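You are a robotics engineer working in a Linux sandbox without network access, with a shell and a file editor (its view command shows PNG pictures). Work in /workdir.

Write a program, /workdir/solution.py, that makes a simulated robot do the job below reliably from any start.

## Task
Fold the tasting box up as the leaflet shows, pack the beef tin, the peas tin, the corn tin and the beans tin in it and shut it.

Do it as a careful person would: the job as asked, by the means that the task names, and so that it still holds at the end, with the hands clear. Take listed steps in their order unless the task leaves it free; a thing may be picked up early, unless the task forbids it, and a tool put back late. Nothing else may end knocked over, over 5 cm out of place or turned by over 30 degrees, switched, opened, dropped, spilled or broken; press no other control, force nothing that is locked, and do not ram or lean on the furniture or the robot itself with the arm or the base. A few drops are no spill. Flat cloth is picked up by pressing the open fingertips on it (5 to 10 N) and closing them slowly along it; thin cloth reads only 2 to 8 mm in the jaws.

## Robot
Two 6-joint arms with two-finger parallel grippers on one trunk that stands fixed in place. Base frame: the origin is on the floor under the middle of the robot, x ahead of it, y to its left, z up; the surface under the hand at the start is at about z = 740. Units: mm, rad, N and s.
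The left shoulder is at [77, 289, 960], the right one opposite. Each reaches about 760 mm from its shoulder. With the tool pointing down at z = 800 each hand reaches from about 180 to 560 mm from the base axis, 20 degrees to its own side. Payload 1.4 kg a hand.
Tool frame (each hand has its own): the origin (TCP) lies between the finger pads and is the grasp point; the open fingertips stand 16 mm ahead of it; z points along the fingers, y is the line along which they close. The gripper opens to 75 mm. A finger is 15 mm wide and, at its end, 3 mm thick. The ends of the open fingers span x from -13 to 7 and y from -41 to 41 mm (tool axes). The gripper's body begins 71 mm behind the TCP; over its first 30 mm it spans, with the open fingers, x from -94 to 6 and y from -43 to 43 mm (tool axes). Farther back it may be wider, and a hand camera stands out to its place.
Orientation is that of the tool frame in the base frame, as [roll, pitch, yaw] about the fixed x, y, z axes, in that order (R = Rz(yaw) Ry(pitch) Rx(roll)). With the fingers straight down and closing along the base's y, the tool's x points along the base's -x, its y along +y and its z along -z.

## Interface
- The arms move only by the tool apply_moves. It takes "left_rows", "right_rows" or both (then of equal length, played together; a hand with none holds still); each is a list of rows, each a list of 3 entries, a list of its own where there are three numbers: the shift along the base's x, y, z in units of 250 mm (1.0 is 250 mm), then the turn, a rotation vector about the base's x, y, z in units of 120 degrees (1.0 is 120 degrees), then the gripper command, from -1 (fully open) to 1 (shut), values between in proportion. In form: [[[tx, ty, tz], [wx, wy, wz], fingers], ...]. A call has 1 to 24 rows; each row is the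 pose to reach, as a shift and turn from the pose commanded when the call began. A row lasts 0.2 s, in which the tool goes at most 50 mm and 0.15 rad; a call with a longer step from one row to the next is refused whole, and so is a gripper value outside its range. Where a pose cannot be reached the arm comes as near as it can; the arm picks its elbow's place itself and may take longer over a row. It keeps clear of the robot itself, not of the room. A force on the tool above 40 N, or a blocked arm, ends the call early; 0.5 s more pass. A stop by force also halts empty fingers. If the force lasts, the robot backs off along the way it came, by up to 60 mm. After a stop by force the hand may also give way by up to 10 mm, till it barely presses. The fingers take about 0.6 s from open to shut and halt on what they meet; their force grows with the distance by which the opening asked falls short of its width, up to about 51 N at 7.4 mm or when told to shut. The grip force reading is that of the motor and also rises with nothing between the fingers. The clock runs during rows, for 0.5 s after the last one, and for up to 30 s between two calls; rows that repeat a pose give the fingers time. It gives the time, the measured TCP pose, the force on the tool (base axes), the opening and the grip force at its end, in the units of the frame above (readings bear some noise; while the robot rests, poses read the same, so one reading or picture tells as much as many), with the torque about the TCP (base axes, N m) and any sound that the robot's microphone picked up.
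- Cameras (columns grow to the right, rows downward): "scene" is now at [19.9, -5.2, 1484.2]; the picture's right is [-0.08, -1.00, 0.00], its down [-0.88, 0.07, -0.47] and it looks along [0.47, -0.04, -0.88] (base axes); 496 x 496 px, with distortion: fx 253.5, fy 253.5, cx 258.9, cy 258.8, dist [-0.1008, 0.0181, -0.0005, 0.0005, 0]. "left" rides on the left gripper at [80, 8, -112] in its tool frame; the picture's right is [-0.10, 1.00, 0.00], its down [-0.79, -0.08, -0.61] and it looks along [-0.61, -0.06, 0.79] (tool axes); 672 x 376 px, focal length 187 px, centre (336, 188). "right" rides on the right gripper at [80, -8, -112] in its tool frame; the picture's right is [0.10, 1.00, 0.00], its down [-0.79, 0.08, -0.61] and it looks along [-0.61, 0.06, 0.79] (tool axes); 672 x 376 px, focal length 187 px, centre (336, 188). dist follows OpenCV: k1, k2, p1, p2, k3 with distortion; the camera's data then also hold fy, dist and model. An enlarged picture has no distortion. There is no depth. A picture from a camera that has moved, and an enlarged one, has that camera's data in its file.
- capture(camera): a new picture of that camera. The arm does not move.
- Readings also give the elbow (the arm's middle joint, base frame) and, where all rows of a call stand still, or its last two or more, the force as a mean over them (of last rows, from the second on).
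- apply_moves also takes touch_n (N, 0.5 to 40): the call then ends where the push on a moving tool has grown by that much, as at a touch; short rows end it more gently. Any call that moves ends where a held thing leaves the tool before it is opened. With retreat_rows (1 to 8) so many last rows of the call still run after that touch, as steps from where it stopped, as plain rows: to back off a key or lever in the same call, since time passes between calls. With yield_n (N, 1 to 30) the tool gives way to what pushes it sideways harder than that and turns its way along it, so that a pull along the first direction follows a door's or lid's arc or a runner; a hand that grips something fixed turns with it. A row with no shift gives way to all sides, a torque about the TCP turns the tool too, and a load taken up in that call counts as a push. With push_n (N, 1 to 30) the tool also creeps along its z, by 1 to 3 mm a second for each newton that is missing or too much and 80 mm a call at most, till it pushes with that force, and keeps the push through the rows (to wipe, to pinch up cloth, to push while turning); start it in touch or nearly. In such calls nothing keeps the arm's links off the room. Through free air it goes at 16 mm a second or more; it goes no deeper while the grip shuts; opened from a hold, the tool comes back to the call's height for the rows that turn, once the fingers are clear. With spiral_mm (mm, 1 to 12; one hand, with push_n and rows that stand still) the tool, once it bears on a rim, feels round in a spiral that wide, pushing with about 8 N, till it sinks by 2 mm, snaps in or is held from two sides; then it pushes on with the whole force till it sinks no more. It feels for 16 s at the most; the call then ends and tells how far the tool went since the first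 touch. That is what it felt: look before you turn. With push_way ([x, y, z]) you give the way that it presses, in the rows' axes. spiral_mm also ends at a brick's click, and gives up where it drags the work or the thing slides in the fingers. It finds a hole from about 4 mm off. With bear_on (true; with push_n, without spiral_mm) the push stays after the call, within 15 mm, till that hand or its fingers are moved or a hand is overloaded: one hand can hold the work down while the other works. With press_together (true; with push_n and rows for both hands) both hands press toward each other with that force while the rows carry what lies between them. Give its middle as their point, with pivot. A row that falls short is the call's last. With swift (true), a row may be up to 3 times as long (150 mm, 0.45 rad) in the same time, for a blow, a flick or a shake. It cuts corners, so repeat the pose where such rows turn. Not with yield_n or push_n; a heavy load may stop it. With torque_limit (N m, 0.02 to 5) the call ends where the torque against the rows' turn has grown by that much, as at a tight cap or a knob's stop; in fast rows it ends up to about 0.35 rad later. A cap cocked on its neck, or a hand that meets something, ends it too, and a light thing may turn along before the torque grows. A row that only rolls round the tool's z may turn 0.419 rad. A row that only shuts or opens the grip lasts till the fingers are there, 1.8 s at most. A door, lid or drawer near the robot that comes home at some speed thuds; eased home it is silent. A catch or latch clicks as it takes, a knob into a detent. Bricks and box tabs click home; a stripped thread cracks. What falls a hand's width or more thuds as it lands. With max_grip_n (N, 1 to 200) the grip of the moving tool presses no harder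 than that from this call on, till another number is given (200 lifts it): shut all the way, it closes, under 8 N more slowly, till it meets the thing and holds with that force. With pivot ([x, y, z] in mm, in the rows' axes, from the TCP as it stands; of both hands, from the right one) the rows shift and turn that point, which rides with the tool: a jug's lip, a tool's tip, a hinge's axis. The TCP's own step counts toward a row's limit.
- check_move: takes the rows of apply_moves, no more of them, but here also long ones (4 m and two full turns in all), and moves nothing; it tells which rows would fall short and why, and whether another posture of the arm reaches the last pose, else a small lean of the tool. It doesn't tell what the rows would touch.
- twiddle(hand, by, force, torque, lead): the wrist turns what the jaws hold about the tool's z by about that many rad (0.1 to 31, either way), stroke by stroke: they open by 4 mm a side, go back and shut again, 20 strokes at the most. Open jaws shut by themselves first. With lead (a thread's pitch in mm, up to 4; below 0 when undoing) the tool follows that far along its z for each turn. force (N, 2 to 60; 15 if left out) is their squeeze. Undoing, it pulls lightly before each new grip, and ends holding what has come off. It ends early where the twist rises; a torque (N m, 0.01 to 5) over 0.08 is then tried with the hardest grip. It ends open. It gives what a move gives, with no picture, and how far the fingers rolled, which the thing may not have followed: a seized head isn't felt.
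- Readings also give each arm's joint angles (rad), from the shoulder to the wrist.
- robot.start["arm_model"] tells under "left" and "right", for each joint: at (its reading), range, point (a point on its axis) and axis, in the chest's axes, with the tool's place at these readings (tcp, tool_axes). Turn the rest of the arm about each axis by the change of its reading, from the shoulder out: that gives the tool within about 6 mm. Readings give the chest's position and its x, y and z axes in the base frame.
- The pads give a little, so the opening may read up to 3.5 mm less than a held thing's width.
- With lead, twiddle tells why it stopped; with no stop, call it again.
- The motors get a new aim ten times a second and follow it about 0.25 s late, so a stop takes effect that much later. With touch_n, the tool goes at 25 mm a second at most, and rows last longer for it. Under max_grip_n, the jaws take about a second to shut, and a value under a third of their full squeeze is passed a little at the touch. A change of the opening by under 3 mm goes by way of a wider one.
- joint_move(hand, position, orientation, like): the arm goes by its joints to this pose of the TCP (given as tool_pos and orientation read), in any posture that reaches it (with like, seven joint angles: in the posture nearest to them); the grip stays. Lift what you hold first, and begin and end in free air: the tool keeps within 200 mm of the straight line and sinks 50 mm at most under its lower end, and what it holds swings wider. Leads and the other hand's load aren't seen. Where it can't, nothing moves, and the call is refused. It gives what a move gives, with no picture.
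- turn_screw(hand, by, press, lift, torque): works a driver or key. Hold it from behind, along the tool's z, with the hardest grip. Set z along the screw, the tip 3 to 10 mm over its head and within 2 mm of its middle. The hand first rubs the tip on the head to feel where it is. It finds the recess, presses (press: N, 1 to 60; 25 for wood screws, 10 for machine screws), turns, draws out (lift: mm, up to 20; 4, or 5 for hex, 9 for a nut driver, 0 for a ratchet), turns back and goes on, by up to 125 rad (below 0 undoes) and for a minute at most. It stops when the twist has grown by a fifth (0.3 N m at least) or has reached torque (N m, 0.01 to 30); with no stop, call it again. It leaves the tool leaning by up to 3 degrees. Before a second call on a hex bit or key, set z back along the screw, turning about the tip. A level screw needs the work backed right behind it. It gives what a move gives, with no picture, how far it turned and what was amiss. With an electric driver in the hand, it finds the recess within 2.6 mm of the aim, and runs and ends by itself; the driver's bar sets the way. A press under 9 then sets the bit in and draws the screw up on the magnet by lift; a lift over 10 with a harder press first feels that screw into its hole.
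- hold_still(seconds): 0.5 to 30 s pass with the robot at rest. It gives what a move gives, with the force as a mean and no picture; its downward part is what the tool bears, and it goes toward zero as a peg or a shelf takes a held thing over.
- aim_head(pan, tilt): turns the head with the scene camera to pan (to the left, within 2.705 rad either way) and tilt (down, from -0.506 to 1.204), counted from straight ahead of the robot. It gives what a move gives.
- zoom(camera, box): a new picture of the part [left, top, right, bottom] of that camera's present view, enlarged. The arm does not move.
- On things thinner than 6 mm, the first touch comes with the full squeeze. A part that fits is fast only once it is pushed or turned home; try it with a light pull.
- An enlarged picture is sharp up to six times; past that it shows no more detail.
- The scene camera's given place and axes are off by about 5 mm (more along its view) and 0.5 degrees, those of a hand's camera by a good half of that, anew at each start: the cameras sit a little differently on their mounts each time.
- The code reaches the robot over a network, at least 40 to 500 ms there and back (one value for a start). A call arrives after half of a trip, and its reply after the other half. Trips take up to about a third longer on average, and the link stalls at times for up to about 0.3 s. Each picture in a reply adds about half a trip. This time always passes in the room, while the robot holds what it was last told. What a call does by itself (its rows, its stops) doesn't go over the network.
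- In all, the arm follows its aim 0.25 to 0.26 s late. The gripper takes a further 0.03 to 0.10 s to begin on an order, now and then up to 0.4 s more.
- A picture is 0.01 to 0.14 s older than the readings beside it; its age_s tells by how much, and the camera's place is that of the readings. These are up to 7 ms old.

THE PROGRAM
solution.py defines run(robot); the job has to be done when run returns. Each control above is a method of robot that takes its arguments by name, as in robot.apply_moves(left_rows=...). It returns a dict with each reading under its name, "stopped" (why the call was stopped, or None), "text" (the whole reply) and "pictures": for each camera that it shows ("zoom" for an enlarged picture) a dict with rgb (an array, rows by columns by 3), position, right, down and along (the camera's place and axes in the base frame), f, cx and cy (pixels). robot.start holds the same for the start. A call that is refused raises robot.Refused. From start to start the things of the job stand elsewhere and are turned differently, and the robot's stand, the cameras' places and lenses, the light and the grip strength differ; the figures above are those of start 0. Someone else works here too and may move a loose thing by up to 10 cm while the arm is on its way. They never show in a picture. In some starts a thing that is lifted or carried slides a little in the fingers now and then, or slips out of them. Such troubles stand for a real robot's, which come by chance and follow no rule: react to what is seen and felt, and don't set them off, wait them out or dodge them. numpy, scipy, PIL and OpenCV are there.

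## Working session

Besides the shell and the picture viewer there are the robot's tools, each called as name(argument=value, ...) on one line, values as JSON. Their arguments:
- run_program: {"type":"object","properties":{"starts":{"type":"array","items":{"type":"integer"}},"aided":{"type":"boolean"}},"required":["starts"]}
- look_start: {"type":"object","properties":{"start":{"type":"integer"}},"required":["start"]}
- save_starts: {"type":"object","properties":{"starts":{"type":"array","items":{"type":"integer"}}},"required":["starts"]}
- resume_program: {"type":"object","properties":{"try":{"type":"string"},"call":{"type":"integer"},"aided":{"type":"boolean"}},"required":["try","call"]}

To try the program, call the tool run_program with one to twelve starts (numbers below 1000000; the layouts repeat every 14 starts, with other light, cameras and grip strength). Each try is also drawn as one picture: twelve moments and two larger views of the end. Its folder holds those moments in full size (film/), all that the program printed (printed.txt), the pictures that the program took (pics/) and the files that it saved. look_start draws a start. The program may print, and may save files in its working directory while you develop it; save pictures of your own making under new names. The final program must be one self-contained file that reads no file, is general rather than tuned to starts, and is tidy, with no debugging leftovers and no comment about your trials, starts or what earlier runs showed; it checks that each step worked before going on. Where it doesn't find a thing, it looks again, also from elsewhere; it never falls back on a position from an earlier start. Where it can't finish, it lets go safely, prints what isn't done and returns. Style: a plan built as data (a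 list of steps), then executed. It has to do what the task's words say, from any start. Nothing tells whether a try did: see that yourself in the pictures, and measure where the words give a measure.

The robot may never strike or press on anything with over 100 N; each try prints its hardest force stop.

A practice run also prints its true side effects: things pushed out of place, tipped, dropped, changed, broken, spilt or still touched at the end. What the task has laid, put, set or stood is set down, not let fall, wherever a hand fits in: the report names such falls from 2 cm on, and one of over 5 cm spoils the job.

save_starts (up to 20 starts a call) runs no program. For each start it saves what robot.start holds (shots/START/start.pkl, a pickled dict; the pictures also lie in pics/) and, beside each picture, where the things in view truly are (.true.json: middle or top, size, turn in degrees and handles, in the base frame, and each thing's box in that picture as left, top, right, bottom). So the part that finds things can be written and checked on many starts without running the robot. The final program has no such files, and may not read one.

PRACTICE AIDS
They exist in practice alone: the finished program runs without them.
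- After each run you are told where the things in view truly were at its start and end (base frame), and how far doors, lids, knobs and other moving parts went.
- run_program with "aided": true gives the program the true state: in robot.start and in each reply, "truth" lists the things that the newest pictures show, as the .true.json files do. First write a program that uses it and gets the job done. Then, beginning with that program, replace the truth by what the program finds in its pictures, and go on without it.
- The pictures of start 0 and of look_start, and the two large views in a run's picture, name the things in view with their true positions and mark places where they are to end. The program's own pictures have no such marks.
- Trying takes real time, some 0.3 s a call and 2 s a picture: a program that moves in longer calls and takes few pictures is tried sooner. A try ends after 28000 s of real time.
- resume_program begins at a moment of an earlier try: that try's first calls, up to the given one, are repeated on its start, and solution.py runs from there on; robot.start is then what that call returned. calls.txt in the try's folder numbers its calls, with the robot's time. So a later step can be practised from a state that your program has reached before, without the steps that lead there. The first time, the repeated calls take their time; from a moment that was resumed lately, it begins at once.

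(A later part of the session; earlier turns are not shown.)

```bash
cd /workdir; cat src/a_geometry.py src/b_motion.py
```

```text
"""Fold the tasting box, pack the four tins in it and shut it.

Lengths are in mm and angles in degrees unless a name or comment says otherwise.
Box frame: u to the right, v from the front wall to the lid, w up from the table,
with the origin under the middle of the box's floor. Moves are written for the
right hand and mirrored in u for the left.
"""
from collections import namedtuple

import cv2
import numpy as np
from scipy.optimize import least_squares
from scipy.spatial.transform import Rotation, Slerp

HANDS = ("left", "right")
SIGN = {"left": -1, "right": 1}
OTHER = {"left": "right", "right": "left"}
TABLE = 740.0
UP = np.array([0.0, 0.0, 1.0])


class Hitch(Exception):
    """An action did not go as meant; the hands withdraw and the step is looked at again."""


# ---------------------------------------------------------------- geometry

def sin(angle):
    return np.sin(np.radians(angle))


def cos(angle):
    return np.cos(np.radians(angle))


def norm(vector):
    return float(np.linalg.norm(vector))


def unit(vector):
    return np.asarray(vector, float) / norm(vector)


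def spin(axis, radians):
    """Rotation matrix about a unit axis."""
    x, y, z = axis
    k = np.array([[0, -z, y], [z, 0, -x], [-y, x, 0]])
    return np.eye(3) + np.sin(radians) * k + (1 - np.cos(radians)) * k @ k


def yawed(angle):
    return spin(UP, np.radians(angle))


def rotvec(matrix):
    return Rotation.from_matrix(matrix).as_rotvec()


def matrix_of(vector):
    return Rotation.from_rotvec(vector).as_matrix()


def tool_axes(along, spine):
    """Tool axes with z along the fingers and x, the camera's side, as near `spine` as can be."""
    z = unit(along)
    x = unit(spine - z * np.dot(spine, z))
    return np.column_stack([x, np.cross(z, x), z])


def pointing(lean=0, tilt=0):
    """Fingers down, turned by `lean` toward the box's middle and by `tilt` toward +v."""
    return np.array([-sin(lean), cos(lean) * sin(tilt), -cos(lean) * cos(tilt)])


def compass(angle):
    """A level direction in the box frame: 0 is +v, 180 is -v and 270 is +u."""
    return np.array([-sin(angle), cos(angle), 0.0])


NEAR, OUTWARD = compass(180), compass(270)


class Way(namedtuple("Way", "point axes gap finger", defaults=(0.0, 0))):
    """A pose of a hand in the base frame, with the jaws `gap` apart. `point` is the tip of
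    the finger on the tool's +y or -y side (finger 1 or -1), or the middle between the tips."""

    @property
    def tip(self):
        return self.point - self.axes[:, 1] * self.finger * self.gap / 2

    def moved(self, shift):
        return self._replace(point=self.point + shift)

    def raised(self, height):
        return self.moved(UP * height)

    def backed(self, distance):
        return self.moved(-distance * self.axes[:, 2])

    def opened(self, gap):
        return Way(self.tip, self.axes, gap)


# ---------------------------------------------------------------- the box and the tins

CARD = 3.0
Panel = namedtuple("Panel", "parent crease outward outline")


def mirrored(half):
    return half + [(-u, v) for u, v in half[::-1]]


def blank_panels():
    """Each panel of the flat blank: its parent, a point on its crease, the way it
    lies from there and its outline, anticlockwise."""
    panels = {
        "floor": Panel(None, (0, 0), (0, 1), mirrored([(86.5, -74), (86.5, 74)])),
        "front wall": Panel("floor", (0, -74), (0, -1), mirrored([(87, -121), (87, -74)])),
        "wall top": Panel("front wall", (0, -121), (0, -1), mirrored([(83, -127.6), (83, -121)])),
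        "inner wall": Panel("wall top", (0, -127.6), (0, -1),
                            mirrored([(62, -173.5), (80, -171.5), (83, -127.6)])),
        "back wall": Panel("floor", (0, 74), (0, 1), mirrored([(86, 74), (86, 121)])),
        "lid": Panel("back wall", (0, 121), (0, 1), mirrored([(82, 121), (82, 257)])),
        "tuck": Panel("lid", (0, 257), (0, 1), mirrored([(76, 257), (65, 296)])),
    }
    for hand, s in SIGN.items():
        side = hand + " side"
        for name, parent, (u, v), (du, dv), outline in (
            ("side", "floor", (86.5, 0), (1, 0), [(86.5, -71), (133.5, -71), (133.5, 71), (86.5, 71)]),
            ("front ear", side, (110, -70.7), (0, -1),
             [(89, -129.5), (121, -129.5), (131.5, -110), (131.5, -70.7), (89, -70.7)]),
            ("back ear", side, (110, 70.7), (0, 1),
             [(89, 70.7), (131.5, 70.7), (131.5, 104.5), (121, 124), (89, 124)]),
            ("wing", "lid", (82, 190), (1, 0),
             [(82, 126), (89, 126), (97, 130), (105, 139), (113, 152), (120, 167), (120, 236), (82, 250)]),
        ):
            panels[f"{hand} {name}"] = Panel(parent, (s * u, v), (s * du, dv),
                                             [(s * a, b) for a, b in outline][::s])
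    return panels


PANELS = blank_panels()
TRAY = {"front wall": 90, "wall top": 90, "inner wall": 90,
        **{f"{hand} {part}": 90 for hand in HANDS for part in ("side", "front ear")}}
SHUT = {"back wall": 89, "lid": 91, "tuck": 88}
BLANK_OUTLINE = np.array(mirrored([
    (30, -171.5), (32, -174.5), (62, -174.5), (64, -171.5), (80, -171.5), (83, -122), (87, -122),
    (89, -129.5), (121, -129.5), (131.5, -110), (131.5, -71), (133.5, -71), (133.5, 71), (131.5, 71),
    (131.5, 104.5), (121, 124), (89, 124), (89, 126), (97, 130), (105, 139), (113, 152), (120, 167),
    (120, 236), (82, 250), (82, 257), (76, 257), (65, 296)]))


class Box:
    """Where the box lies (yaw 0: its lid away from the robot) and how far each crease is folded."""

    def __init__(self, x, y, yaw, angles=None):
        self.pose = np.array([x, y, yaw], float)
        self.angles = dict(angles or dict.fromkeys(list(PANELS)[1:], 0.0))
        self.origin = np.array([x, y, TABLE])
        self.axes = yawed(yaw - 90)

    def __getitem__(self, crease):
        return self.angles[crease]

    def vector(self, hand, vector):
        return self.axes @ np.multiply(vector, (SIGN[hand], 1, 1))

    def local(self, hand, point):
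        return self.axes.T @ (point - self.origin) * (SIGN[hand], 1, 1)

    def way(self, hand, point, along, spine, gap=0.0, finger=None):
        """A Way from box coordinates; `finger` is the direction in which the working finger lies."""
        axes = tool_axes(self.vector(hand, along), self.vector(hand, spine))
        side = 0 if finger is None else int(np.sign(axes[:, 1] @ self.vector(hand, finger)))
        return Way(self.origin + self.vector(hand, point), axes, gap, side)

    def slabs(self):
        """Each panel's outline in the base frame, on its lower and on its upper face."""
        frames, slabs = {None: (self.axes, self.origin)}, {}
        for name, (parent, crease, (du, dv), outline) in PANELS.items():
            fold = spin((dv, -du, 0), np.radians(self.angles.get(name, 0)))
            hinge = np.array([*crease, CARD / 2])
            axes, origin = frames[parent]
            axes, origin = frames[name] = axes @ fold, origin + axes @ (hinge - fold @ hinge)
            lower = origin + np.array(outline) @ axes[:, :2].T
            slabs[name] = np.array([lower, lower + CARD * axes[:, 2]])
        return slabs


def on_lid(wall, lid, along, off=0):
    """(v, w) of a point `along` the lid from its crease and `off` its inner face."""
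    slope = wall + lid
    return (74 + 47 * cos(wall) + along * cos(slope) - off * sin(slope),
            CARD / 2 + 47 * sin(wall) + along * sin(slope) + off * cos(slope))


TIN = np.array([66.0, 52.0, 20.0])
TIN_TOP, TIN_LABEL = np.array([64.0, 50.0, 20.0]), np.array([54.0, 32.0, 20.0])
TIN_CORNERS = np.array([(a, b, c) for c in (-1, 1) for a, b in ((-1, -1), (1, -1), (1, 1), (-1, 1))]) / 2
# Colours as (log red/green, log blue/green), counted from the white table top.
TIN_COLOURS = {"beef tin": (0.75, -0.05), "peas tin": (-0.42, -0.33),
               "corn tin": (0.19, -0.95), "beans tin": (-0.35, 0.38)}
CARD_COLOUR = np.array([0.16, -0.26])
Tin = namedtuple("Tin", "centre axes")


# ---------------------------------------------------------------- the arms

JOINTS = [0, 1, 3, 4, 5, 6]
LEAST_ELBOW = 0.6  # rad; a straighter arm swings off its path
TIP = 16.0
STROKE = 75.0
FULL_GRIP = 200
DOWN = [0, 0, -1]


class Arm:
    """One arm's kinematics. `offsets` (rad), `shift` and `stretch` turn its joint readings into its
    true pose, and `mount` is how its camera truly sits (shift and rotation vector in the tool frame)."""

    def __init__(self, model, chest):
        self.rest = np.array(model["at"])[JOINTS]
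        self.limits = np.array(model["range"])[JOINTS].T + [[0.07], [-0.07]]
        self.limits[0, 2] = LEAST_ELBOW
        self.points = np.array(model["point"])[JOINTS] + chest
        self.directions = [unit(axis) for axis in np.array(model["axis"])[JOINTS]]
        self.axes = Rotation.from_matrix(np.transpose(model["tool_axes"])).as_matrix()
        self.tip = np.array(model["tcp"]) + chest + TIP * self.axes[:, 2]
        self.adopt(np.zeros(16))

    def adopt(self, errors):
        self.offsets, self.shift, self.stretch, self.mount = np.split(errors, [6, 9, 10])

    def forward(self, joints, aside=0.0):
        """Place, axes and Jacobian of the point `aside` from the tip along the tool's y."""
        turn, shift, points, directions = np.eye(3), np.zeros(3), [], []
        for point, direction, angle in zip(self.points, self.directions, joints - self.rest):
            points.append(turn @ point + shift)
            directions.append(turn @ direction)
            step = spin(directions[-1], angle)
            turn, shift = step @ turn, points[-1] + step @ (shift - points[-1])
        tip = turn @ (self.tip + aside * self.axes[:, 1]) + shift
        jacobian = np.vstack([np.cross(directions, tip - np.array(points)).T, np.transpose(directions)])
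        return tip, turn @ self.axes, jacobian

    def truly(self, joints, aside=0.0):
        tip, axes, jacobian = self.forward(joints + self.offsets, aside)
        return tip + self.shift + self.stretch * (tip - (400, 0, TABLE)), axes, jacobian

    def inverse(self, way, joints):
        """Joint readings that bring the way's point there, with the tool turned off the way's
        axes by no more than the reach demands; also what is left of the distance and turn."""
        weights = np.array([1, 1, 1, 20, 20, 20])
        for _ in range(60):
            point, axes, jacobian = self.truly(joints, way.finger * way.gap / 2)
            error = np.r_[way.point - point, rotvec(way.axes @ axes.T)] * weights
            jacobian = jacobian * weights[:, None]
            for _ in range(2):
                step = np.linalg.solve(jacobian.T @ jacobian + 10 * np.eye(6), jacobian.T @ error)
                jacobian[:, np.where(step < 0, joints <= self.limits[0], joints >= self.limits[1])] = 0
            if norm(step) < 2e-4:
                break
            joints = np.clip(joints + step * min(1, 0.3 / np.abs(step).max()), *self.limits)
        return joints, norm(error)

    def posture(self, way):
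        seeds = [np.array([0.6, 0.7, 1.6, 0.6, 1.57, roll]) for roll in (-1.2, 1.2)]
        return min((self.inverse(way, seed) for seed in seeds), key=lambda found: found[1])

    def reachable(self, way):
        """The way itself, or the same point with the least turned tool that gets there."""
        joints, _ = self.posture(way)
        return Way(*self.truly(joints)[:2], way.gap), joints

    def corrected(self, way, joints, sign):
        """A read pose as it truly is (sign 1), or a true pose as it will read (sign -1)."""
        pair = self.forward(joints), self.truly(joints)
        (tip0, axes0, _), (tip1, axes1, _) = pair[::sign]
        return Way(way.tip + tip1 - tip0, axes1 @ axes0.T @ way.axes, way.gap)


class Hands:
    """Moves the fingertips along Ways and keeps track of what each arm was last told."""

    def __init__(self, robot):
        self.robot, self.reply, self.heard = robot, robot.start, []
        chest = np.array(robot.start["chest position"])
        self.arms = {hand: Arm(robot.start["arm_model"][hand], chest) for hand in HANDS}
        self.told, self.aim = {}, {}
        for hand in HANDS:
            self.rebase(hand, min(STROKE, self.reply[hand + "_opening"]))

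    def call(self, control, **arguments):
        try:
            reply = getattr(self.robot, control)(**arguments)
        except self.robot.Refused as refusal:
            raise Hitch(f"{control} was refused: {refusal}") from refusal
        if "left_tool_pos" in reply:
            self.reply = reply
        if reply.get("heard"):
            self.heard.append(reply["heard"])
        return reply

    def joints(self, hand):
        return np.array(self.reply[hand + "_joint angles"])[JOINTS]

    def reading(self, hand):
        axes = Rotation.from_euler("xyz", self.reply[hand + "_orientation"]).as_matrix()
        return Way(self.reply[hand + "_tool_pos"] + TIP * axes[:, 2], axes, self.reply[hand + "_opening"])

    def actual(self, hand):
        return self.arms[hand].corrected(self.reading(hand), self.joints(hand), 1)

    def fingertip(self, hand, way):
        """Where the way's working finger, or the middle between the tips, has got to."""
        now = self.actual(hand)
        return now.point + now.axes[:, 1] * way.finger * now.gap / 2

    def lag(self, hand):
        return self.actual(hand).point - self.aim[hand].point

    def rebase(self, hand, gap=None):
        """Count further moves from where the hand is, after a call that moved its command."""
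        gap = self.aim[hand].gap if gap is None else gap
        self.told[hand] = self.reading(hand).opened(gap)
        self.aim[hand] = self.actual(hand).opened(gap)

    def anchor(self, hand):
        """In free air: give the arm its aim anew, as an absolute pose."""
        told = self.told[hand]
        try:
            self.call("joint_move", hand=hand, position=told.backed(TIP).point.tolist(),
                      orientation=Rotation.from_matrix(told.axes).as_euler("xyz").tolist())
        except Hitch:
            aim = self.aim[hand]
            self.rebase(hand)
            self.go(hand, aim, rest=1)

    def rows(self, hand, ways, step):
        """The ways cut into rows, each as a pair: the true pose and the pose to tell the arm."""
        arm, rows = self.arms[hand], []
        start, joints = self.aim[hand], arm.posture(self.aim[hand])[0]
        for way in ways:
            end, end_joints = arm.reachable(way)
            turns = [start.axes, end.axes]
            if norm(rotvec(end.axes @ start.axes.T)) > 1:
                turns[1:1] = [arm.truly(q)[1] for q in np.linspace(joints, end_joints, 13)[1:-1]]
            sweep = max(norm(rotvec(b @ a.T)) for a, b in zip(turns, turns[1:])) * (len(turns) - 1)
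            count = max(1, int(np.ceil(max(norm(end.point - start.point) / step, sweep / 0.12) - 1e-3)))
            turning = Slerp(np.linspace(0, 1, len(turns)), Rotation.from_matrix(turns))
            for share in np.linspace(0, 1, count + 1)[1:]:
                row = Way(start.point + share * (end.point - start.point), turning(share).as_matrix(),
                          start.gap + share * (end.gap - start.gap))
                joints, _ = arm.inverse(row, joints)
                row = Way(*arm.truly(joints)[:2], row.gap)
                rows.append((row, arm.corrected(row, joints, -1)))
            start = end
        return rows

    def row_of(self, hand, told):
        start = self.told[hand]
        return [((told.backed(TIP).point - start.backed(TIP).point) / 250).tolist(),
                (rotvec(told.axes @ start.axes.T) / np.radians(120)).tolist(),
                float(np.clip(1 - 2 * told.gap / STROKE, -1, 1))]

    def in_reach(self, hand, ways):
        arm = self.arms[hand]
        rows = [self.row_of(hand, arm.corrected(*arm.reachable(way), -1)) for way in ways]
        return hand + " hand would fall short" not in self.call("check_move", **{hand + "_rows": rows})

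    def go(self, hand, ways, **options):
        self.move({hand: [ways] if isinstance(ways, Way) else ways}, **options)

    def move(self, ways, step=36, rest=0, slack=35, carrying=False, **options):
        """Take each hand through its ways, `step` a row, and stand for `rest` rows at the end.
        A hand that ends more than `slack` off its aim has been held up."""
        rows = {hand: self.rows(hand, path, step) for hand, path in ways.items()}
        count = max(map(len, rows.values())) + rest
        rows = {hand: part + part[-1:] * (count - len(part)) for hand, part in rows.items()}
        for first in range(0, count, 24):
            parts = {hand: part[first:first + 24] for hand, part in rows.items()}
            stop = self.call("apply_moves", **options, **{
                hand + "_rows": [self.row_of(hand, told) for _, told in part] for hand, part in parts.items()
            })["stopped"]
            for hand, part in parts.items():
                self.aim[hand], self.told[hand] = part[-1]
            if not stop and all(norm(self.lag(hand)) < slack for hand in ways):
                continue
            for hand in ways:
                self.rebase(hand)
            if carrying or "held thing left" not in (stop or ""):
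                raise Hitch(stop or "a hand did not get where it was sent")
            reached = first + int(stop.split("row ")[1].split()[0]) - 1
            remaining = {hand: [aim for aim, _ in part[reached:]] for hand, part in rows.items()}
            return self.move(remaining, step=min(40, 1.3 * step), slack=slack, **options)

    def settle(self, hand, way, sag=(0, 0, 0), **options):
        """Go to the way and make up for the sag; gives the shift of the aim that this took."""
        shift = np.array(sag, float)
        for attempt in range(3):
            self.go(hand, way.moved(shift), rest=1, **options)
            miss = way.point - self.fingertip(hand, way)
            if np.abs(miss).max() < 1.5 or attempt == 2:
                return shift
            shift = shift + 0.8 * miss

    def approach(self, hand, way, clearance=150, **options):
        """Cross at `clearance` over the table and come straight down to the way."""
        height, here = TABLE + clearance, self.aim[hand]
        above = [pose.raised(height - pose.point[2]) for pose in (here, way) if pose.point[2] < height - 10]
        self.go(hand, above + [way], rest=1, **options)

    def press(self, hand, force, **options):
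        """Creep down from just above something till the fingers push on it and sink no more."""
        for _ in range(4):
            height = self.reading(hand).point[2]
            self.go(hand, self.aim[hand], rest=3 if force > 10 else 8, slack=90, push_n=force, push_way=DOWN, **options)
            self.rebase(hand)
            if force > 10 or height - self.reading(hand).point[2] < 5:
                return

    def grip(self, hand, gap, force=FULL_GRIP):
        self.go(hand, self.aim[hand].opened(gap), rest=3, max_grip_n=force)

    def lift(self, hand, height):
        self.go(hand, self.aim[hand].raised(height))
        self.anchor(hand)

    def park(self, hands=HANDS):
        """Up and out to the sides, where the arms hide nothing from the head."""
        ways = {}
        for hand in hands:
            here = self.aim[hand]
            home = Way(np.array([250, -SIGN[hand] * 430, TABLE + 180]), tool_axes(DOWN, (-1, 0, 0)), here.gap)
            if norm(here.point - home.point) > 5:
                ways[hand] = [here.raised(max(0, TABLE + 140 - here.point[2])), home]
        if ways:
            self.move(ways, max_grip_n=FULL_GRIP)
        for hand in ways:
            self.anchor(hand)
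```

```bash
cd /workdir; cat src/f_pack.py src/g_plan.py
```

```text
# ---------------------------------------------------------------- packing

SLOT_U, BACK_ROW, FRONT_ROW = 37.5, 37.0, -23.0
GRIP_DEPTH = 11.0


def in_tray(job, name):
    u, v, _ = job.box.local("right", job.tins[name].centre)
    return abs(u) < 85 and abs(v) < 72


def extent(job, name, hand="right"):
    """Least and greatest (u, v) of a tin."""
    tin = job.tins[name]
    corners = np.array([job.box.local(hand, corner) for corner in tin.centre + (TIN_CORNERS * TIN) @ tin.axes.T])
    return corners.min(axis=0)[:2], corners.max(axis=0)[:2]


def packed(job, name):
    """Whether the tin lies in a quarter of the tray, clear of where the wings and the tuck flap go."""
    low, high = extent(job, name)
    return (in_tray(job, name) and low[0] > -76 and high[0] < 76 and low[1] > -57 and np.all(high - low < (73, 61))
            and (low[0] > -2 or high[0] < 2) and (low[1] > 2 or high[1] < 10))


def free_slot(job, hand, name):
    """(u, v) for the next tin on that hand's side, keeping clear of those already in,
    and the v at which to lower it, so that the fingers miss the back ear."""
    others = [extent(job, other, hand) for other in job.tins if other != name and in_tray(job, other)]
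    same_side = [(low[1], high[1]) for low, high in others if low[0] + high[0] > 0]
    behind = [front for front, back in same_side if front + back > 10]
    v = np.clip(min(behind) - 34, FRONT_ROW - 6, FRONT_ROW + 1) if behind else BACK_ROW
    beside = [high[0] for low, high in others if low[0] + high[0] < 0 and abs(low[1] + high[1] - 2 * v) < 90]
    return np.clip(max(beside, default=-10) + 40, SLOT_U, SLOT_U + 3), v, v if same_side else v - 8


def grasp_of(job, hand, tin, gap):
    """Fingers down on either side of the tin, in the easier of the two ways round."""
    arm = job.hands.arms[hand]
    ways = [Way(tin.centre + UP * (TIN[2] / 2 - GRIP_DEPTH), tool_axes(DOWN, sign * tin.axes[:, 0]), gap)
            for sign in (1, -1)]
    return min(ways, key=lambda way: 10 * arm.posture(way)[1] + abs(arm.posture(way)[0][5]))


def tin_in_hand(job, hand, name):
    """How the tin sits between the fingers: its middle and its axes in the tool frame."""
    picture, tool = job.eyes.capture(hand), job.hands.actual(hand)

    def seat(values):
        return Tin(np.array([values[0], 0, values[1] + TIN[2] / 2 - GRIP_DEPTH]),
                   spin((0, 1, 0), np.radians(values[2])) @ np.diag([1, -1, -1]))

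    def in_room(values):
        return Tin(tool.point + tool.axes @ seat(values).centre, tool.axes @ seat(values).axes)

    tin, quality = fit_tin(picture, name, in_room, np.zeros(3), np.diag([1, 0.7, 1.5]))
    if quality < 0.4 or not 45 < tool.gap < 58:
        raise Hitch(f"the {name} is not seen between the fingers")
    return Tin(tool.axes.T @ (tin.centre - tool.point), tool.axes.T @ tin.axes)


def put_down(hands, hand, way, gap):
    """Lower what the hand holds till it bears, and let go unless it bears well above `way`."""
    hands.go(hand, way.raised(9), step=10, rest=1, carrying=True)
    hands.press(hand, 4, carrying=True)
    if hands.actual(hand).point[2] > way.point[2] + 7:
        raise Hitch("the tin has come down on something")
    hands.grip(hand, gap)
    hands.go(hand, hands.aim[hand].raised(70), step=20)


def pack_tin(job, name):
    hands, box = job.hands, job.box
    hand = "left" if box.local("right", job.tins[name].centre)[0] < 0 else "right"
    gap = 62 if in_tray(job, name) else STROKE
    grasp = grasp_of(job, hand, job.tins[name], gap)
    hands.approach(hand, grasp.raised(55), clearance=110)
    seen = job.tin_in(job.eyes.capture(hand), name)
    if seen is None or norm(seen.centre - job.tins[name].centre) > 25:
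        raise Hitch(f"the {name} is not where it was")
    grasp = grasp_of(job, hand, seen, gap)
    sag = hands.settle(hand, grasp.raised(22), step=15)
    hands.go(hand, grasp.moved(sag), step=8, rest=1)
    hands.grip(hand, 0)
    u, v, entry = free_slot(job, hand, name)
    try:
        carried = grasp.opened(0)
        beside = [] if in_tray(job, name) else [box.way(hand, (150, entry, 38), pointing(), OUTWARD)]
        path = [carried.raised(29), *beside]
        over = box.way(hand, (u, entry, 72), pointing(), OUTWARD)
        hands.go(hand, [*path, path[-1].raised(33), over], step=25, rest=1, carrying=True)
        seat = tin_in_hand(job, hand, name)

        def holding(v, w):
            level = box.way(hand, (u, v, w + TIN[2] / 2), pointing(), OUTWARD)
            axes = level.axes @ np.diag([1, -1, -1]) @ seat.axes.T
            return Way(level.point - axes @ seat.centre, axes)

        placing = hands.settle(hand, holding(entry, 56), step=10, carrying=True)
        hands.go(hand, holding(entry, 30).moved(placing), step=10, carrying=True)
        placing = hands.settle(hand, holding(entry, 28), sag=placing, step=10, carrying=True) * (1, 1, 0)
        hands.go(hand, holding(entry, 16).moved(placing), step=10, carrying=True)
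        put_down(hands, hand, holding(v, CARD).moved(placing), 57)
        job.tins[name] = Tin(box.origin + box.vector(hand, (u, v, CARD + TIN[2] / 2)), box.axes)
    except Hitch:
        if hands.aim[hand].gap == 0 and hands.reading(hand).gap > 40:
            here = hands.aim[hand]
            hands.go(hand, [here.raised(max(0, TABLE + 80 - here.point[2])), carried.raised(70), carried.raised(25)])
            put_down(hands, hand, carried.raised(15), gap)
        raise


# ---------------------------------------------------------------- shutting

def lid_slope(box):
    return box["back wall"] + box["lid"]


def draw_lid_over(job, hand):
    """Hook the far finger behind the lid's end and push the lid over by its outer face,
    till the tuck flap hangs over the front wall, just under the near finger."""
    hands, wall, lid = job.hands, job.box["back wall"], job.box["lid"]

    def hook(slope, off=2, gap=STROKE):
        upright = min(90, max(wall, slope - lid))
        lean, tilt = np.interp(slope, (35, 90), (34, 22)), np.interp(slope, (95, 150), (12, 5))
        v, w = on_lid(upright, slope - upright, 136)
        down = max(slope, 90 + tilt)
        point = 10, v - 26 * cos(down) + off * sin(down), w - 26 * sin(down) - off * cos(down)
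        return job.box.way(hand, point, pointing(lean, tilt), OUTWARD, gap, finger=(0, 1, 0))

    behind = hook(wall + lid, 26)
    hands.approach(hand, behind.backed(90), clearance=230)
    hands.settle(hand, behind)
    hands.go(hand, hook(wall + lid, 0), step=8)
    for slopes in (range(40, 111, 10), (120, 130, 140, 150, 156)):
        hands.go(hand, [hook(max(slope, wall + lid)) for slope in slopes], step=12, rest=1)
        seen = job.glance({"back wall": 90, "lid": slopes[-1] - 90})
        if lid_slope(seen) < slopes[-1] - 25:
            raise Hitch("the lid has not come along with the finger")
        job.box = Box(*seen.pose, job.box.angles)
    sag = hands.settle(hand, hook(156), step=5)
    hands.go(hand, hook(156, gap=44).moved(sag), rest=3)


def shut_lid(job):
    """Draw the lid over and push its tuck flap in behind the front wall with the near finger,
    while the other hand keeps the box from sliding."""
    hands, hand, helper = job.hands, "right", "left"
    draw_lid_over(job, hand)
    box = job.box

    def backstop(u, v, w):
        return box.way(helper, (u, v, w), pointing(20, 5), OUTWARD)

    def on_tuck(slope, fold):
        v, w = on_lid(90, slope - 90, 136)
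        down = slope + fold
        point = 8, v + 24 * cos(down) + 3 * sin(down), w + 24 * sin(down) - 3 * cos(down)
        return box.way(hand, point, pointing(22, 20), OUTWARD, 40, finger=(0, -1, 0))

    hands.go(helper, [backstop(150, 92, 110).opened(0), backstop(40, 92, 40), backstop(0, 92, 14)], rest=1)
    hands.settle(helper, backstop(0, 89, 10), step=5)
    hands.press(helper, 15, bear_on=True)
    extra = np.zeros(3)
    for slope, fold, tries in ((156, 74, 1), (157, 88, 2), (158, 107, 4), (164, 107, 3), (168, 101, 2)):
        way = on_tuck(slope, fold)
        for _ in range(tries):
            hands.go(hand, way.moved(extra), step=5, rest=1, slack=60)
            _, v, w = box.axes.T @ (way.point - hands.fingertip(hand, way))
            if max(abs(v), abs(w)) < 1.5 or tries == 1:
                break
            push = np.clip(1.6 * v, -8, 8)
            extra = extra + box.axes @ (0, push, np.clip(0.8 * w, -8, 8) + 0.35 * push)
    hands.go(hand, hands.aim[hand].moved(0.7 * hands.lag(hand)), step=5, rest=1)

    here = hands.aim[helper]
    hands.go(helper, [here.moved(box.vector(helper, step)) for step in ((0, 12, 20), (60, 25, 90))])
    hands.park([helper])
    for tilt, v, w in ((10, -28, 63), (0, -28, 63), (-10, -27, 62), (-20, -24, 60), (-22, -22, 54)):
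        hands.go(hand, box.way(hand, (10, v, w), pointing(22, tilt), OUTWARD, 40, finger=(0, 1, 0)), step=4, rest=1)
    hands.go(hand, hands.aim[hand].raised(25), step=4)


def press_lid(job):
    """Press the lid down near its front till it lies level with the walls."""
    hands, hand = job.hands, "right"
    way = job.box.way(hand, (0, -35, 49), pointing(15), OUTWARD)
    hands.approach(hand, way.raised(50))
    for height in (6, 2, -1, -4, -7, -10):
        hands.go(hand, way.raised(height), step=4, rest=1)
        if hands.actual(hand).point[2] < way.point[2]:
            break
    hands.go(hand, way.raised(30), step=6)
    job.notes["pressed"] = True


# ---------------------------------------------------------------- the plan

# act(job, *arguments) does the step and done(job) tells whether it holds. `shape` names the
# creases that it moves, with the angles at which they should come to rest; `place` gives
# the x at which the box has to lie for it; `tins` are the tins to look at afterwards, and
# `aside` asks for a look from the side as well. The steps in `needs` have to hold at each try.
Step = namedtuple("Step", "name act arguments done shape place tins tries aside needs",
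                  defaults=({}, None, (), 4, False, ()))


def blank_place(job):
    """The ears on the table, and the front flap far enough from the robot's body."""
    return max(436, job.edge + 155)


def tray_place(job):
    """Near enough to reach behind the lid."""
    return max(324, job.edge + 64)


def within(**limits):
    return lambda job: all(low <= job.box[name.replace("_", " ")] <= high for name, (low, high) in limits.items())


def fold_step(name, act, hand, crease, rest, low, high, place, also=(), flap=None):
    crease = f"{hand} {crease}"
    return Step(name.format(hand), act, (hand, flap) if flap else (hand,), within(**{crease: (low, high)}),
                {crease: rest, **{f"{hand} {other}": angle for other, angle in also}}, place)


PLAN = [
    Step("take the bearings of the hands", take_bearings, (), lambda job: job.notes.get("views used", 0) >= 8),
    *[fold_step("fold up the {} side", fold_flap, hand, "side", 85, 77, 115, blank_place,
                (("front ear", -15), ("back ear", -15)), SIDE) for hand in HANDS[::-1]],
    *[step for hand in HANDS[::-1] for step in (
        fold_step("fold in the {} front ear", fold_front_ear, hand, "front ear", 67, 55, 130, blank_place,
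                  (("side", 80),)),
        fold_step("fold in the {} back ear", fold_back_ear, hand, "back ear", 92, 84, 130, blank_place,
                  (("side", 78),)))],
    Step("raise the front wall", raise_front, (), within(front_wall=(32, 100)), {"front wall": 43}, blank_place),
    Step("roll the inner wall down into its slots", roll_front, (), lambda job: bool(job.locked),
         {"front wall": 58, "wall top": 40, "inner wall": 30}, blank_place, aside=True,
         needs=("raise the front wall",)),
    *[fold_step("fold the lid's {} wing", fold_flap, hand, "wing", 94, 87, 120, tray_place, (), WING) for hand in HANDS[::-1]],
    Step("raise the back wall", raise_back, (), within(back_wall=(22, 100)), {"back wall": 31}, tray_place),
    Step("fold the tuck flap", fold_tuck, (), within(tuck=(54, 110)), {"back wall": 28, "tuck": 65}, tray_place,
         needs=("raise the back wall",)),
    *[Step("pack the " + name, pack_tin, (name,), lambda job, name=name: packed(job, name), {}, tray_place, (name,), 6)
      for name in TIN_COLOURS],
    Step("shut the lid", shut_lid, (), lambda job: lid_slope(job.box) > 160, SHUT, tray_place,
         aside=True, needs=("fold the tuck flap",)),
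    Step("press the lid home", press_lid, (), lambda job: "pressed" in job.notes and lid_slope(job.box) > 177,
         SHUT, aside=True, needs=("shut the lid",)),
]


def withdraw(job):
    """Ease off whatever the fingers touch or pinch, and park both hands."""
    hands = job.hands
    for groups in ([HANDS], [["right"], ["left"]], [["left"], ["right"]]):
        try:
            for hand in HANDS[::-1]:
                if hands.aim[hand].gap < 1 < hands.reading(hand).gap:
                    hands.grip(hand, 30)
                here = hands.aim[hand]
                if here.point[2] < TABLE + 100:
                    hands.go(hand, here.backed(25).raised(TABLE + 80 - here.point[2]), slack=90)
            for group in groups:
                hands.park(group)
            return
        except Hitch as hitch:
            print("while withdrawing:", hitch)


def make_ready(job, step):
    """See that the tins are out of the way and in reach, and that the box lies where the step needs it."""
    def astray():
        return np.any(np.abs(job.box.pose - (step.place(job), 0, 0)) > (16, 28, 8))

    if astray() or step.tins or not job.tins:
        job.see_tins([name for name in TIN_COLOURS if name not in job.tins or not in_tray(job, name)])
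    for _ in range(10):
        if tin_errands(job):
            move_tin_aside(job)
        elif astray():
            slide_box(job, step.place(job) - 4)
        else:
            return
    raise Hitch("the box and the tins will not stay where they are slid")


def perform(job, step):
    for _ in range(step.tries):
        if job.tins and step.done(job):
            return True
        if not all(perform(job, earlier) for earlier in PLAN if earlier.name in step.needs):
            return False
        try:
            if step.place:
                make_ready(job, step)
            step.act(job, *step.arguments)
        except Hitch as hitch:
            print(f"{step.name}: {hitch}")
        withdraw(job)
        try:
            job.see_box(step.shape, [job.side_view()] if step.aside else [])
            job.see_tins(step.tins)
        except Hitch as hitch:
            print(f"{step.name}: {hitch}")
        if step.done(job):
            return True
    return False


def run(robot):
    job = Job(robot)
    for index, step in enumerate(PLAN):
        if not perform(job, step):
            print("Not done:", "; ".join(later.name for later in PLAN[index:]))
            return
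    print("The box is folded, packed and shut.")
```

```bash
cd /workdir; grep -h "^!!\|^END" runs/074_start*/log.txt | cut -c1-200 | head -80; for s in 33; do grep -n "draw_lid_over\|shut_lid\|GLANCE\|SHORT\|^!!" runs/074_start$s/log.txt | head -60 | cut -c1-220; done
```

```text
!! Not done: fold in the right back ear; fold in the left front ear; fold in the left back ear; raise the front wall; roll the inner wall down into its slots; fold the lid's right wing; fold the lid's
END call 518, 841 s real {'RS': 86, 'RBE': 4, 'RFE': 70, 'RW': 1, 'LFE': -8, 'IW': 0, 'WT': 0, 'FW': 0, 'LS': 81, 'LBE': -8, 'BW': 0, 'LW': 0, 'LID': 0, 'TK': 0}
!! fold the tuck flap: the finger has missed the lid's end
!! shut the lid: a hand did not get where it was sent
!! shut the lid: the peas tin is not to be seen
!! shut the lid: a hand did not get where it was sent
!! shut the lid: the peas tin is not to be seen
!! shut the lid: a hand did not get where it was sent
!! Not done: shut the lid; press the lid home
END call 1354, 2147 s real {'RFE': 90, 'RS': 90, 'RBE': 88, 'LFE': 90, 'LS': 89, 'FW': 89, 'WT': 89, 'IW': 90, 'LBE': 87, 'LW': 96, 'BW': 32, 'LID': 0, 'TK': 65, 'RW': 92}
!! fold up the right side: the beans tin has been moved
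!! roll the inner wall down into its slots: practice fault
!! roll the inner wall down into its slots: the box is not seen in the shape it should have
!! roll the inner wall down into its slots: the box is not seen in the shape it should have
!! roll the inner wall down into its slots: the box is not seen in the shape it should have
!! roll the inner wall down into its slots: the box is not seen in the shape it should have
!! roll the inner wall down into its slots: the box is not seen in the shape it should have
!! Not done: roll the inner wall down into its slots; fold the lid's right wing; fold the lid's left wing; raise the back wall; fold the tuck flap; pack the beef tin; pack the peas tin; pack the corn 
END call 699, 1443 s real {'LFE': 81, 'LS': 83, 'LBE': 90, 'RFE': 80, 'FW': 50, 'WT': 48, 'IW': 34, 'BW': 0, 'LW': 1, 'RS': 81, 'RBE': 94, 'LID': 0, 'RW': 1, 'TK': 0}
!! fold in the left back ear: stopped in row 1 (right hand): the force on the tool passed its limit at 40 N (the readings are from after the stop); the commanded pose is now the measured one
!! fold the tuck flap: the finger has missed the lid's end
!! while withdrawing: a hand did not get where it was sent
!! shut the lid: a hand did not get where it was sent
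!! shut the lid: the box is not seen in the shape it should have
!! shut the lid: the box is not seen in the shape it should have
!! shut the lid: the box is not seen in the shape it should have
!! shut the lid: the lid has not come along with the finger
!! shut the lid: the box is not seen in the shape it should have
!! Not done: shut the lid; press the lid home
END call 1316, 2166 s real {'LFE': 90, 'LS': 89, 'LBE': 91, 'IW': 92, 'WT': 87, 'FW': 89, 'RFE': 90, 'RS': 89, 'BW': 51, 'LW': 99, 'LID': 62, 'RBE': 92, 'RW': 89, 'TK': 72}
!! shut the lid: a hand did not get where it was sent
!! shut the lid: the beef tin has been moved
!! shut the lid: the finger has found nothing to press on
!! Not done: shut the lid; press the lid home
END call 1233, 2017 s real {'RFE': 90, 'LFE': 90, 'RS': 90, 'RBE': 90, 'LS': 89, 'LBE': 90, 'FW': 89, 'WT': 86, 'IW': 93, 'BW': 44, 'LW': 89, 'LID': 20, 'TK': 65, 'RW': 91}
!! shut the lid: a hand did not get where it was sent
!! shut the lid: the box is not seen in the shape it should have
!! shut the lid: stopped in row 3 (right hand): the force on the tool passed its limit at 60 N (the readings are from after the stop); the commanded pose is now the measured one
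!! fold the tuck flap: the finger has missed the lid's end
!! shut the lid: the lid has not come along with the finger
!! Not done: shut the lid; press the lid home
END call 1300, 2262 s real {'RFE': 90, 'LBE': 93, 'LS': 89, 'IW': 92, 'LW': 100, 'WT': 87, 'RS': 90, 'LFE': 90, 'BW': 22, 'LID': 80, 'FW': 89, 'RBE': 95, 'TK': 81, 'RW': 101}
!! fold up the right side: the finger has found nothing to press on
!! shut the lid: a hand did not get where it was sent
!! fold the tuck flap: the peas tin is not to be seen
!! fold the tuck flap: the peas tin is not to be seen
!! fold the tuck flap: the peas tin is not to be seen
!! Not done: shut the lid; press the lid home
END call 1371, 2090 s real {'LBE': 90, 'LS': 89, 'RFE': 90, 'LW': 96, 'LFE': 90, 'RS': 89, 'BW': 45, 'LID': 16, 'TK': 64, 'RW': 78, 'RBE': 90, 'FW': 89, 'WT': 88, 'IW': 91}
!! roll the inner wall down into its slots: practice fault
!! roll the inner wall down into its slots: the box is not seen in the shape it should have
!! roll the inner wall down into its slots: the box is not seen in the shape it should have
!! roll the inner wall down into its slots: the box is not seen in the shape it should have
!! roll the inner wall down into its slots: the box is not seen in the shape it should have
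!! roll the inner wall down into its slots: the box is not seen in the shape it should have
!! Not done: roll the inner wall down into its slots; fold the lid's right wing; fold the lid's left wing; raise the back wall; fold the tuck flap; pack the beef tin; pack the peas tin; pack the corn 
END call 732, 1414 s real {'LFE': 81, 'IW': 67, 'WT': 44, 'FW': 51, 'LS': 82, 'RBE': 90, 'LBE': 90, 'BW': 8, 'RFE': 81, 'RS': 82, 'LW': 1, 'LID': -1, 'RW': 1, 'TK': 0}
!! Not done: raise the back wall; fold the tuck flap; pack the beef tin; pack the peas tin; pack the corn tin; pack the beans tin; shut the lid; press the lid home
END call 955, 1417 s real {'LFE': 90, 'LS': 89, 'LBE': 79, 'IW': 93, 'WT': 86, 'FW': 89, 'BW': 3, 'RS': 89, 'RFE': 90, 'RBE': 94, 'LW': 99, 'LID': 47, 'RW': 91, 'TK': 0}
!! shut the lid: a hand did not get where it was sent
!! shut the lid: the finger has found nothing to press on
!! The box is folded, packed and shut.
END call 1368, 2202 s real {'LFE': 90, 'LS': 89, 'RFE': 90, 'LBE': 90, 'RS': 89, 'WT': 88, 'IW': 91, 'FW': 89, 'BW': 87, 'LW': 95, 'LID': 93, 'RBE': 89, 'TK': 86, 'RW': 91}
!! shut the lid: stopped in row 2 (right hand): the force on the tool passed its limit at 42 N (the readings are from after the stop); the commanded pose is now the measured one
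!! shut the lid: the beans tin is not to be seen
!! shut the lid: a hand did not get where it was sent
!! shut the lid: the beans tin is not to be seen
!! shut the lid: a hand did not get where it was sent
!! Not done: shut the lid; press the lid home
END call 1209, 1700 s real {'LFE': 90, 'LS': 89, 'RFE': 90, 'LBE': 94, 'RS': 89, 'FW': 89, 'BW': 10, 'LW': 95, 'WT': 84, 'LID': 33, 'IW': 95, 'RBE': 93, 'TK': 64, 'RW': 82}
!! roll the inner wall down into its slots: the box is not seen in the shape it should have
!! roll the inner wall down into its slots: the box is not seen in the shape it should have
!! Not done: roll the inner wall down into its slots; fold the lid's right wing; fold the lid's left wing; raise the back wall; fold the tuck flap; pack the beef tin; pack the peas tin; pack the corn 
END call 771, 1275 s real {'LFE': 90, 'LS': 90, 'IW': 87, 'WT': 92, 'FW': 89, 'LBE': 94, 'RFE': 90, 'BW': 0, 'RS': 89, 'LW': 1, 'RBE': 90, 'LID': 0, 'TK': 0, 'RW': 1}
599:[1147] GLANCE [310.0,-11.8,2.2] d[1.0,-1.8,0.2] mis0.2 BW=81/88 LID=18/8
601:[1150] GLANCE [269.0,-7.8,0.6] d[1.0,-0.8,0.6] mis1.1 BW=90/89 LID=90/44
602:[1152] draw_lid_o:1541 r p[6,-43,96] e[-4,19,4] F[0,3,3] o75 | BW=90 box[239,3,-1] beef[283,37,3] peas[216,41,3] corn[281,-33,3] beans[215,-34,3] SHORT right hand would fall short: row 9, 10 (row 9: the arm would mee
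603:[1154] draw_lid_o:1541 r p[6,-43,96] e[-8,34,9] F[0,2,2] o75 | SHORT right hand would fall short: row 1, 2, 3, 4, 5 (row 1: the arm would meet the robot's body; short by 4.0 mm and 0.0 rad; no clear posture reaches t
604:!! shut the lid: a hand did not get where it was sent
626:!! shut the lid: the beef tin has been moved
641:!! shut the lid: the finger has found nothing to press on
647:!! Not done: shut the lid; press the lid home
```

```bash
cd /workdir; cat src/z_dev.py
```

```text
# ================================================================ DEV ONLY
import pickle, sys, time, traceback
from PIL import Image
LOG=open("log.txt","w"); T0=time.time(); DEV=dict(n=0,truth={},shots=[],last={},rec=[],job=None)
def log(*a): print(*a,file=LOG,flush=True)
I=lambda a:str(np.round(a).astype(int).tolist()).replace(" ","")
F1=lambda a:"["+",".join("%.1f"%x for x in a)+"]"
AB=lambda n:"LID" if n=="lid" else "TK" if n=="tuck" else "".join(w[0] for w in n.split()).upper()
def tname(n): return n.replace("tasting box ","").replace("lid wing","wing").replace("lid flap","tuck")
def tangles(): return {n:t["now"] for n,t in DEV["truth"].items() if "now" in t and n in PANELS}
def tpose():
    b=DEV["truth"].get("tasting box"); return None if b is None else np.array([*b["centre"][:2],(b["yaw"]+270)%360-180])
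def caller():
    f=sys._getframe(2)
    while f.f_code.co_name in("call","_call","move","go","settle","approach","press","grip","lift","anchor","capture","zoom","<lambda>","in_reach","placed","<listcomp>","<genexpr>"): f=f.f_back
    return "%s:%d"%(f.f_code.co_name[:10],f.f_lineno)
_call=Hands.call
def call(s,control,**kw):
    short=""
    if control=="apply_moves" and CHECK:
        DEV["n"]+=1; c=s.robot.check_move(**{k:v for k,v in kw.items() if k.endswith("_rows")})
        if "every row is in reach" not in c["text"]: short=" SHORT "+c["text"][:170].replace("\n"," ")
    DEV["n"]+=1
    t0=time.time()
    try: r=_call(s,control,**kw); DEV.setdefault("spent",{}); DEV["spent"][control]=DEV["spent"].get(control,0)+time.time()-t0
    except Hitch as e: log("[%d] %s REFUSED %s"%(DEV["n"],caller(),str(e)[:150])); raise
    for t in r.get("truth") or []: DEV["truth"][tname(t["name"])]=t
    if control=="apply_moves": DEV["pending"]=("[%d] %s"%(DEV["n"],caller()),[k[:-5] for k in kw if k.endswith("_rows")],short,r)
    return r
Hands.call=call
_lag=Hands.lag; _rebase=Hands.rebase
def flush(s):
    if not DEV.get("pending"): return
    o,hs,short,r=DEV.pop("pending"); job=DEV["job"]; box=getattr(job,"box",None) or Box(400,0,0)
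    for h in hs: o+=" %s p%s e%s F%s o%.0f"%(h[0],I(box.local("right",s.actual(h).point)),I(box.axes.T@_lag(s,h)),I(box.axes.T@np.array(r[h+"_force"])),r[h+"_opening"])
    a=tangles(); o+=" |"+"".join(" %s=%.0f"%(AB(n),v) for n,v in a.items() if abs(v-DEV["last"].get(n,0))>1.5)
    DEV["last"].update({n:v for n,v in a.items() if abs(v-DEV["last"].get(n,0))>1.5})
    p=tpose()
    if p is not None and np.abs(p-DEV["last"].get("pose",0)).max()>1.5: DEV["last"]["pose"]=p; o+=" box%s"%I(p)
    for n in TIN_COLOURS:
        if n in DEV["truth"]:
            c=np.array(DEV["truth"][n]["centre"])
            if np.abs(c-DEV["last"].setdefault(n,c)).max()>3: DEV["last"][n]=c; o+=" %s%s"%(n[:-4],I(c-(0,0,750)))
    log(o+(" STOP "+r["stopped"][:110] if r["stopped"] else "")+(" HEARD "+r["heard"] if r.get("heard") else "")+short)
def lag(s,h): flush(s); return _lag(s,h)
def rebase(s,h,gap=None): flush(s); return _rebase(s,h,gap)
Hands.lag=lag; Hands.rebase=rebase
def pack_picture(p,shot):
    return dict(jpg=cv2.imencode(".png",shot["rgb"])[1],shot={k:v for k,v in shot.items() if k!="rgb"},position=p.position,axes=p.axes,clear=np.packbits(p.clear>0),white=p.white_used,camera=p.camera)
_placed=Eyes.placed
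def placed(s,camera,shot):
    p=_placed(s,camera,shot); p.shot=shot; p.white_used=s.whites[camera]; p.camera=camera; DEV["pic"]=p; return p
Eyes.placed=placed
def record(kind,pics,**kw):
    with open("rec.pkl","ab") as f: pickle.dump(dict(kind=kind,n=DEV["n"],pics=[pack_picture(p,p.shot) for p in pics],truth=dict(DEV["truth"]),**kw),f)
_bp=Job.box_pictures
def box_pictures(s,*b,**k): DEV["bp"]=_bp(s,*b,**k); return DEV["bp"]
Job.box_pictures=box_pictures
_see=Job.see_box
def see_box(s,shape=None,views=()):
    DEV["job"]=s; before=s.box; t0=time.time(); fail=None
    try: _see(s,shape,views)
    except Hitch as e: fail=e
    b=s.box; a=tangles(); p=tpose(); record("box",DEV["bp"]+list(views),before=(before.pose,before.angles),shape=shape,after=(b.pose,b.angles),fail=bool(fail))
    log("[%d] SEE%s %s%s mis%.1f"%(DEV["n"]," FAILED" if fail else "",F1(b.pose),"" if p is None else " d"+F1(b.pose-p),misfit(DEV["bp"][0],b)),
        " ".join("%s=%.0f"%(AB(n),v)+("/%.0f"%a[n] if n in a else "") for n,v in b.angles.items() if n in (shape or {}) or abs(v-a.get(n,v))>4),"%.0fs"%(time.time()-t0))
    if TRUE_ANGLES and a:
        s.box=fit_box(DEV["bp"],Box(*(p+DEV.get("gauge",0) if fail else b.pose),{**b.angles,**a}),{})[0]; DEV["gauge"]=s.box.pose-p; return s.box
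    if fail: raise fail
    return b
Job.see_box=see_box
_gl=Job.glance
def glance(s,shape):
    b=_gl(s,shape); a=tangles(); p=tpose(); record("glance",DEV["bp"],before=(s.box.pose,s.box.angles),shape=shape,after=(b.pose,b.angles),fail=False)
    log("[%d] GLANCE %s%s mis%.1f"%(DEV["n"],F1(b.pose),"" if p is None else " d"+F1(b.pose-p),misfit(DEV["bp"][0],b))," ".join("%s=%.0f/%.0f"%(AB(n),b[n],a.get(n,-99)) for n in shape)); return b
Job.glance=glance
_tin_in=Job.tin_in
def tin_in(s,picture,name):
    t=_tin_in(s,picture,name); record("tin",[picture],name=name,found=None if t is None else tuple(t)); g=DEV["truth"].get(name)
    yaw=lambda t:np.degrees(np.arctan2(t.axes[1,0],t.axes[0,0]))
    if t is not None or picture.camera!="scene": log("[%d] TIN %s %s"%(DEV["n"],name[:-4],picture.camera),"none" if t is None else I([*t.centre[:2],yaw(t)])+(" d"+F1([*(t.centre-g["centre"]),(yaw(t)-g["yaw"]+90)%180-90]) if g else ""))
    if t is None and TRUE_TINS and g and picture.camera!="scene": t=Tin(np.array(g["centre"])+np.r_[DEV.get("gauge",np.zeros(3))[:2],0],yawed(g["yaw"]))
    return t
Job.tin_in=tin_in
_tih=tin_in_hand
def tin_in_hand(job,hand,name):
    try: t=_tih(job,hand,name); log("   seat",F1(t.centre),"pitch %.1f"%np.degrees(np.arcsin(t.axes[2,0]))); return t
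    finally: record("held",[DEV["pic"]],name=name,tool=tuple(job.hands.actual(hand)))
_cal=Eyes.calibrate
def calibrate(s,box,head_view,views):
    t0=time.time(); record("cal",[head_view]+[p for _,p in views],views=[(h,p.fixing,p.joints,tuple(p.read)) for h,p in views],box=box.pose,model=s.hands.robot.start["arm_model"],chest=s.hands.robot.start["chest position"])
    b,used=_cal(s,box,head_view,views); p=tpose()
    log("CAL used",used,"blank d",None if p is None else F1(b.pose-p),*["%s off%s t%s s%.1f"%(h[0],F1(np.degrees(a.offsets)),I(a.shift),100*a.stretch[0]) for h,a in s.hands.arms.items()],"%.0fs"%(time.time()-t0))
    if TIPS:
        for h in HANDS:
            s.hands.approach(h,Box(330,0,0).way(h,(150,0,150),pointing(),OUTWARD,75)); q=s.placed(h,s.hands.call("zoom",camera=h,box=[260,130,412,215])["pictures"]["zoom"]); record("tips",[q],hand=h,tool=tuple(s.hands.actual(h))); s.hands.park()
    return b,used
Eyes.calibrate=calibrate
def stored_bearings(job):
    m=DEV["model"]; c=(CALS or {}).get(str([round(x,2) for x in m["left"]["at"]+m["right"]["at"]]))
    if c is None: return take_bearings(job)
    for k,a in job.hands.arms.items(): a.adopt(np.concatenate(c["arms"][k])); job.hands.rebase(k); job.hands.anchor(k)
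    job.eyes.head_turn,job.eyes.head_shift=map(np.array,c["head"]); job.eyes.overview=job.eyes.capture("scene"); job.notes["views used"]=15; job.tolerance=2; job.see_box()
PLAN[0]=PLAN[0]._replace(act=stored_bearings)
_perform=perform
def perform(job,step):
    DEV["job"]=job; log("=== %s (call %d, %.0f s real, %.0f s robot)"%(step.name,DEV["n"],time.time()-T0,job.hands.reply["time"]))
    with open("state.pkl","ab") as f: pickle.dump(dict(step=step.name,n=DEV["n"],arms={h:(a.offsets,a.shift,a.stretch,a.mount) for h,a in job.hands.arms.items()},model=DEV["model"],whites=job.eyes.whites,head=(job.eyes.head_turn,job.eyes.head_shift),edge=job.edge,box=(job.box.pose,job.box.angles),tins={n:tuple(t) for n,t in job.tins.items()},notes=job.notes,locked=job.locked),f)
    ok=_perform(job,step._replace(tries=min(step.tries,TRIES)))
    if STOP_AFTER and STOP_AFTER in step.name: log("stopped for practice"); return False
    return ok
_print=print
def print(*a,**k):
    if "file" not in k: log("!!",*a)
    _print(*a,**k)
_run=run
def run(robot):
    global PLAN
    try:
        if RESUME:
            st=RESUME; A=np.array; robot.start["arm_model"]=DEV["model"]=st["model"]; DEV["n"]=st["n"]; job=Job.__new__(Job); job.hands=h=Hands(robot); job.eyes=e=Eyes.__new__(Eyes)
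            for k,a in h.arms.items(): a.adopt(np.concatenate(st["arms"][k])); h.rebase(k,min(75,h.reply[k+"_opening"])); h.anchor(k)
            e.hands=h; e.whites={k:np.float32(v) for k,v in st["whites"].items()}; e.head_turn,e.head_shift=map(A,st["head"]); e.overview=e.capture("scene")
            job.edge=st["edge"]; job.tolerance=2; job.box=Box(*st["box"][0],st["box"][1]); job.tins={n:Tin(*map(A,t)) for n,t in st["tins"].items()}; job.notes=st["notes"]; job.locked=st.get("locked",{})
            for step in PLAN[[s.name for s in PLAN].index(st["step"]):]:
                if not perform(job,step): break
        else: DEV["model"]=robot.start["arm_model"]; _run(robot)
    except Exception: log(traceback.format_exc()); raise
    log("spent",{k:round(v) for k,v in DEV["spent"].items()},"cpu %.0f"%time.process_time())
    log("END call %d, %.0f s real"%(DEV["n"],time.time()-T0),{AB(n):round(v) for n,v in tangles().items()})
```

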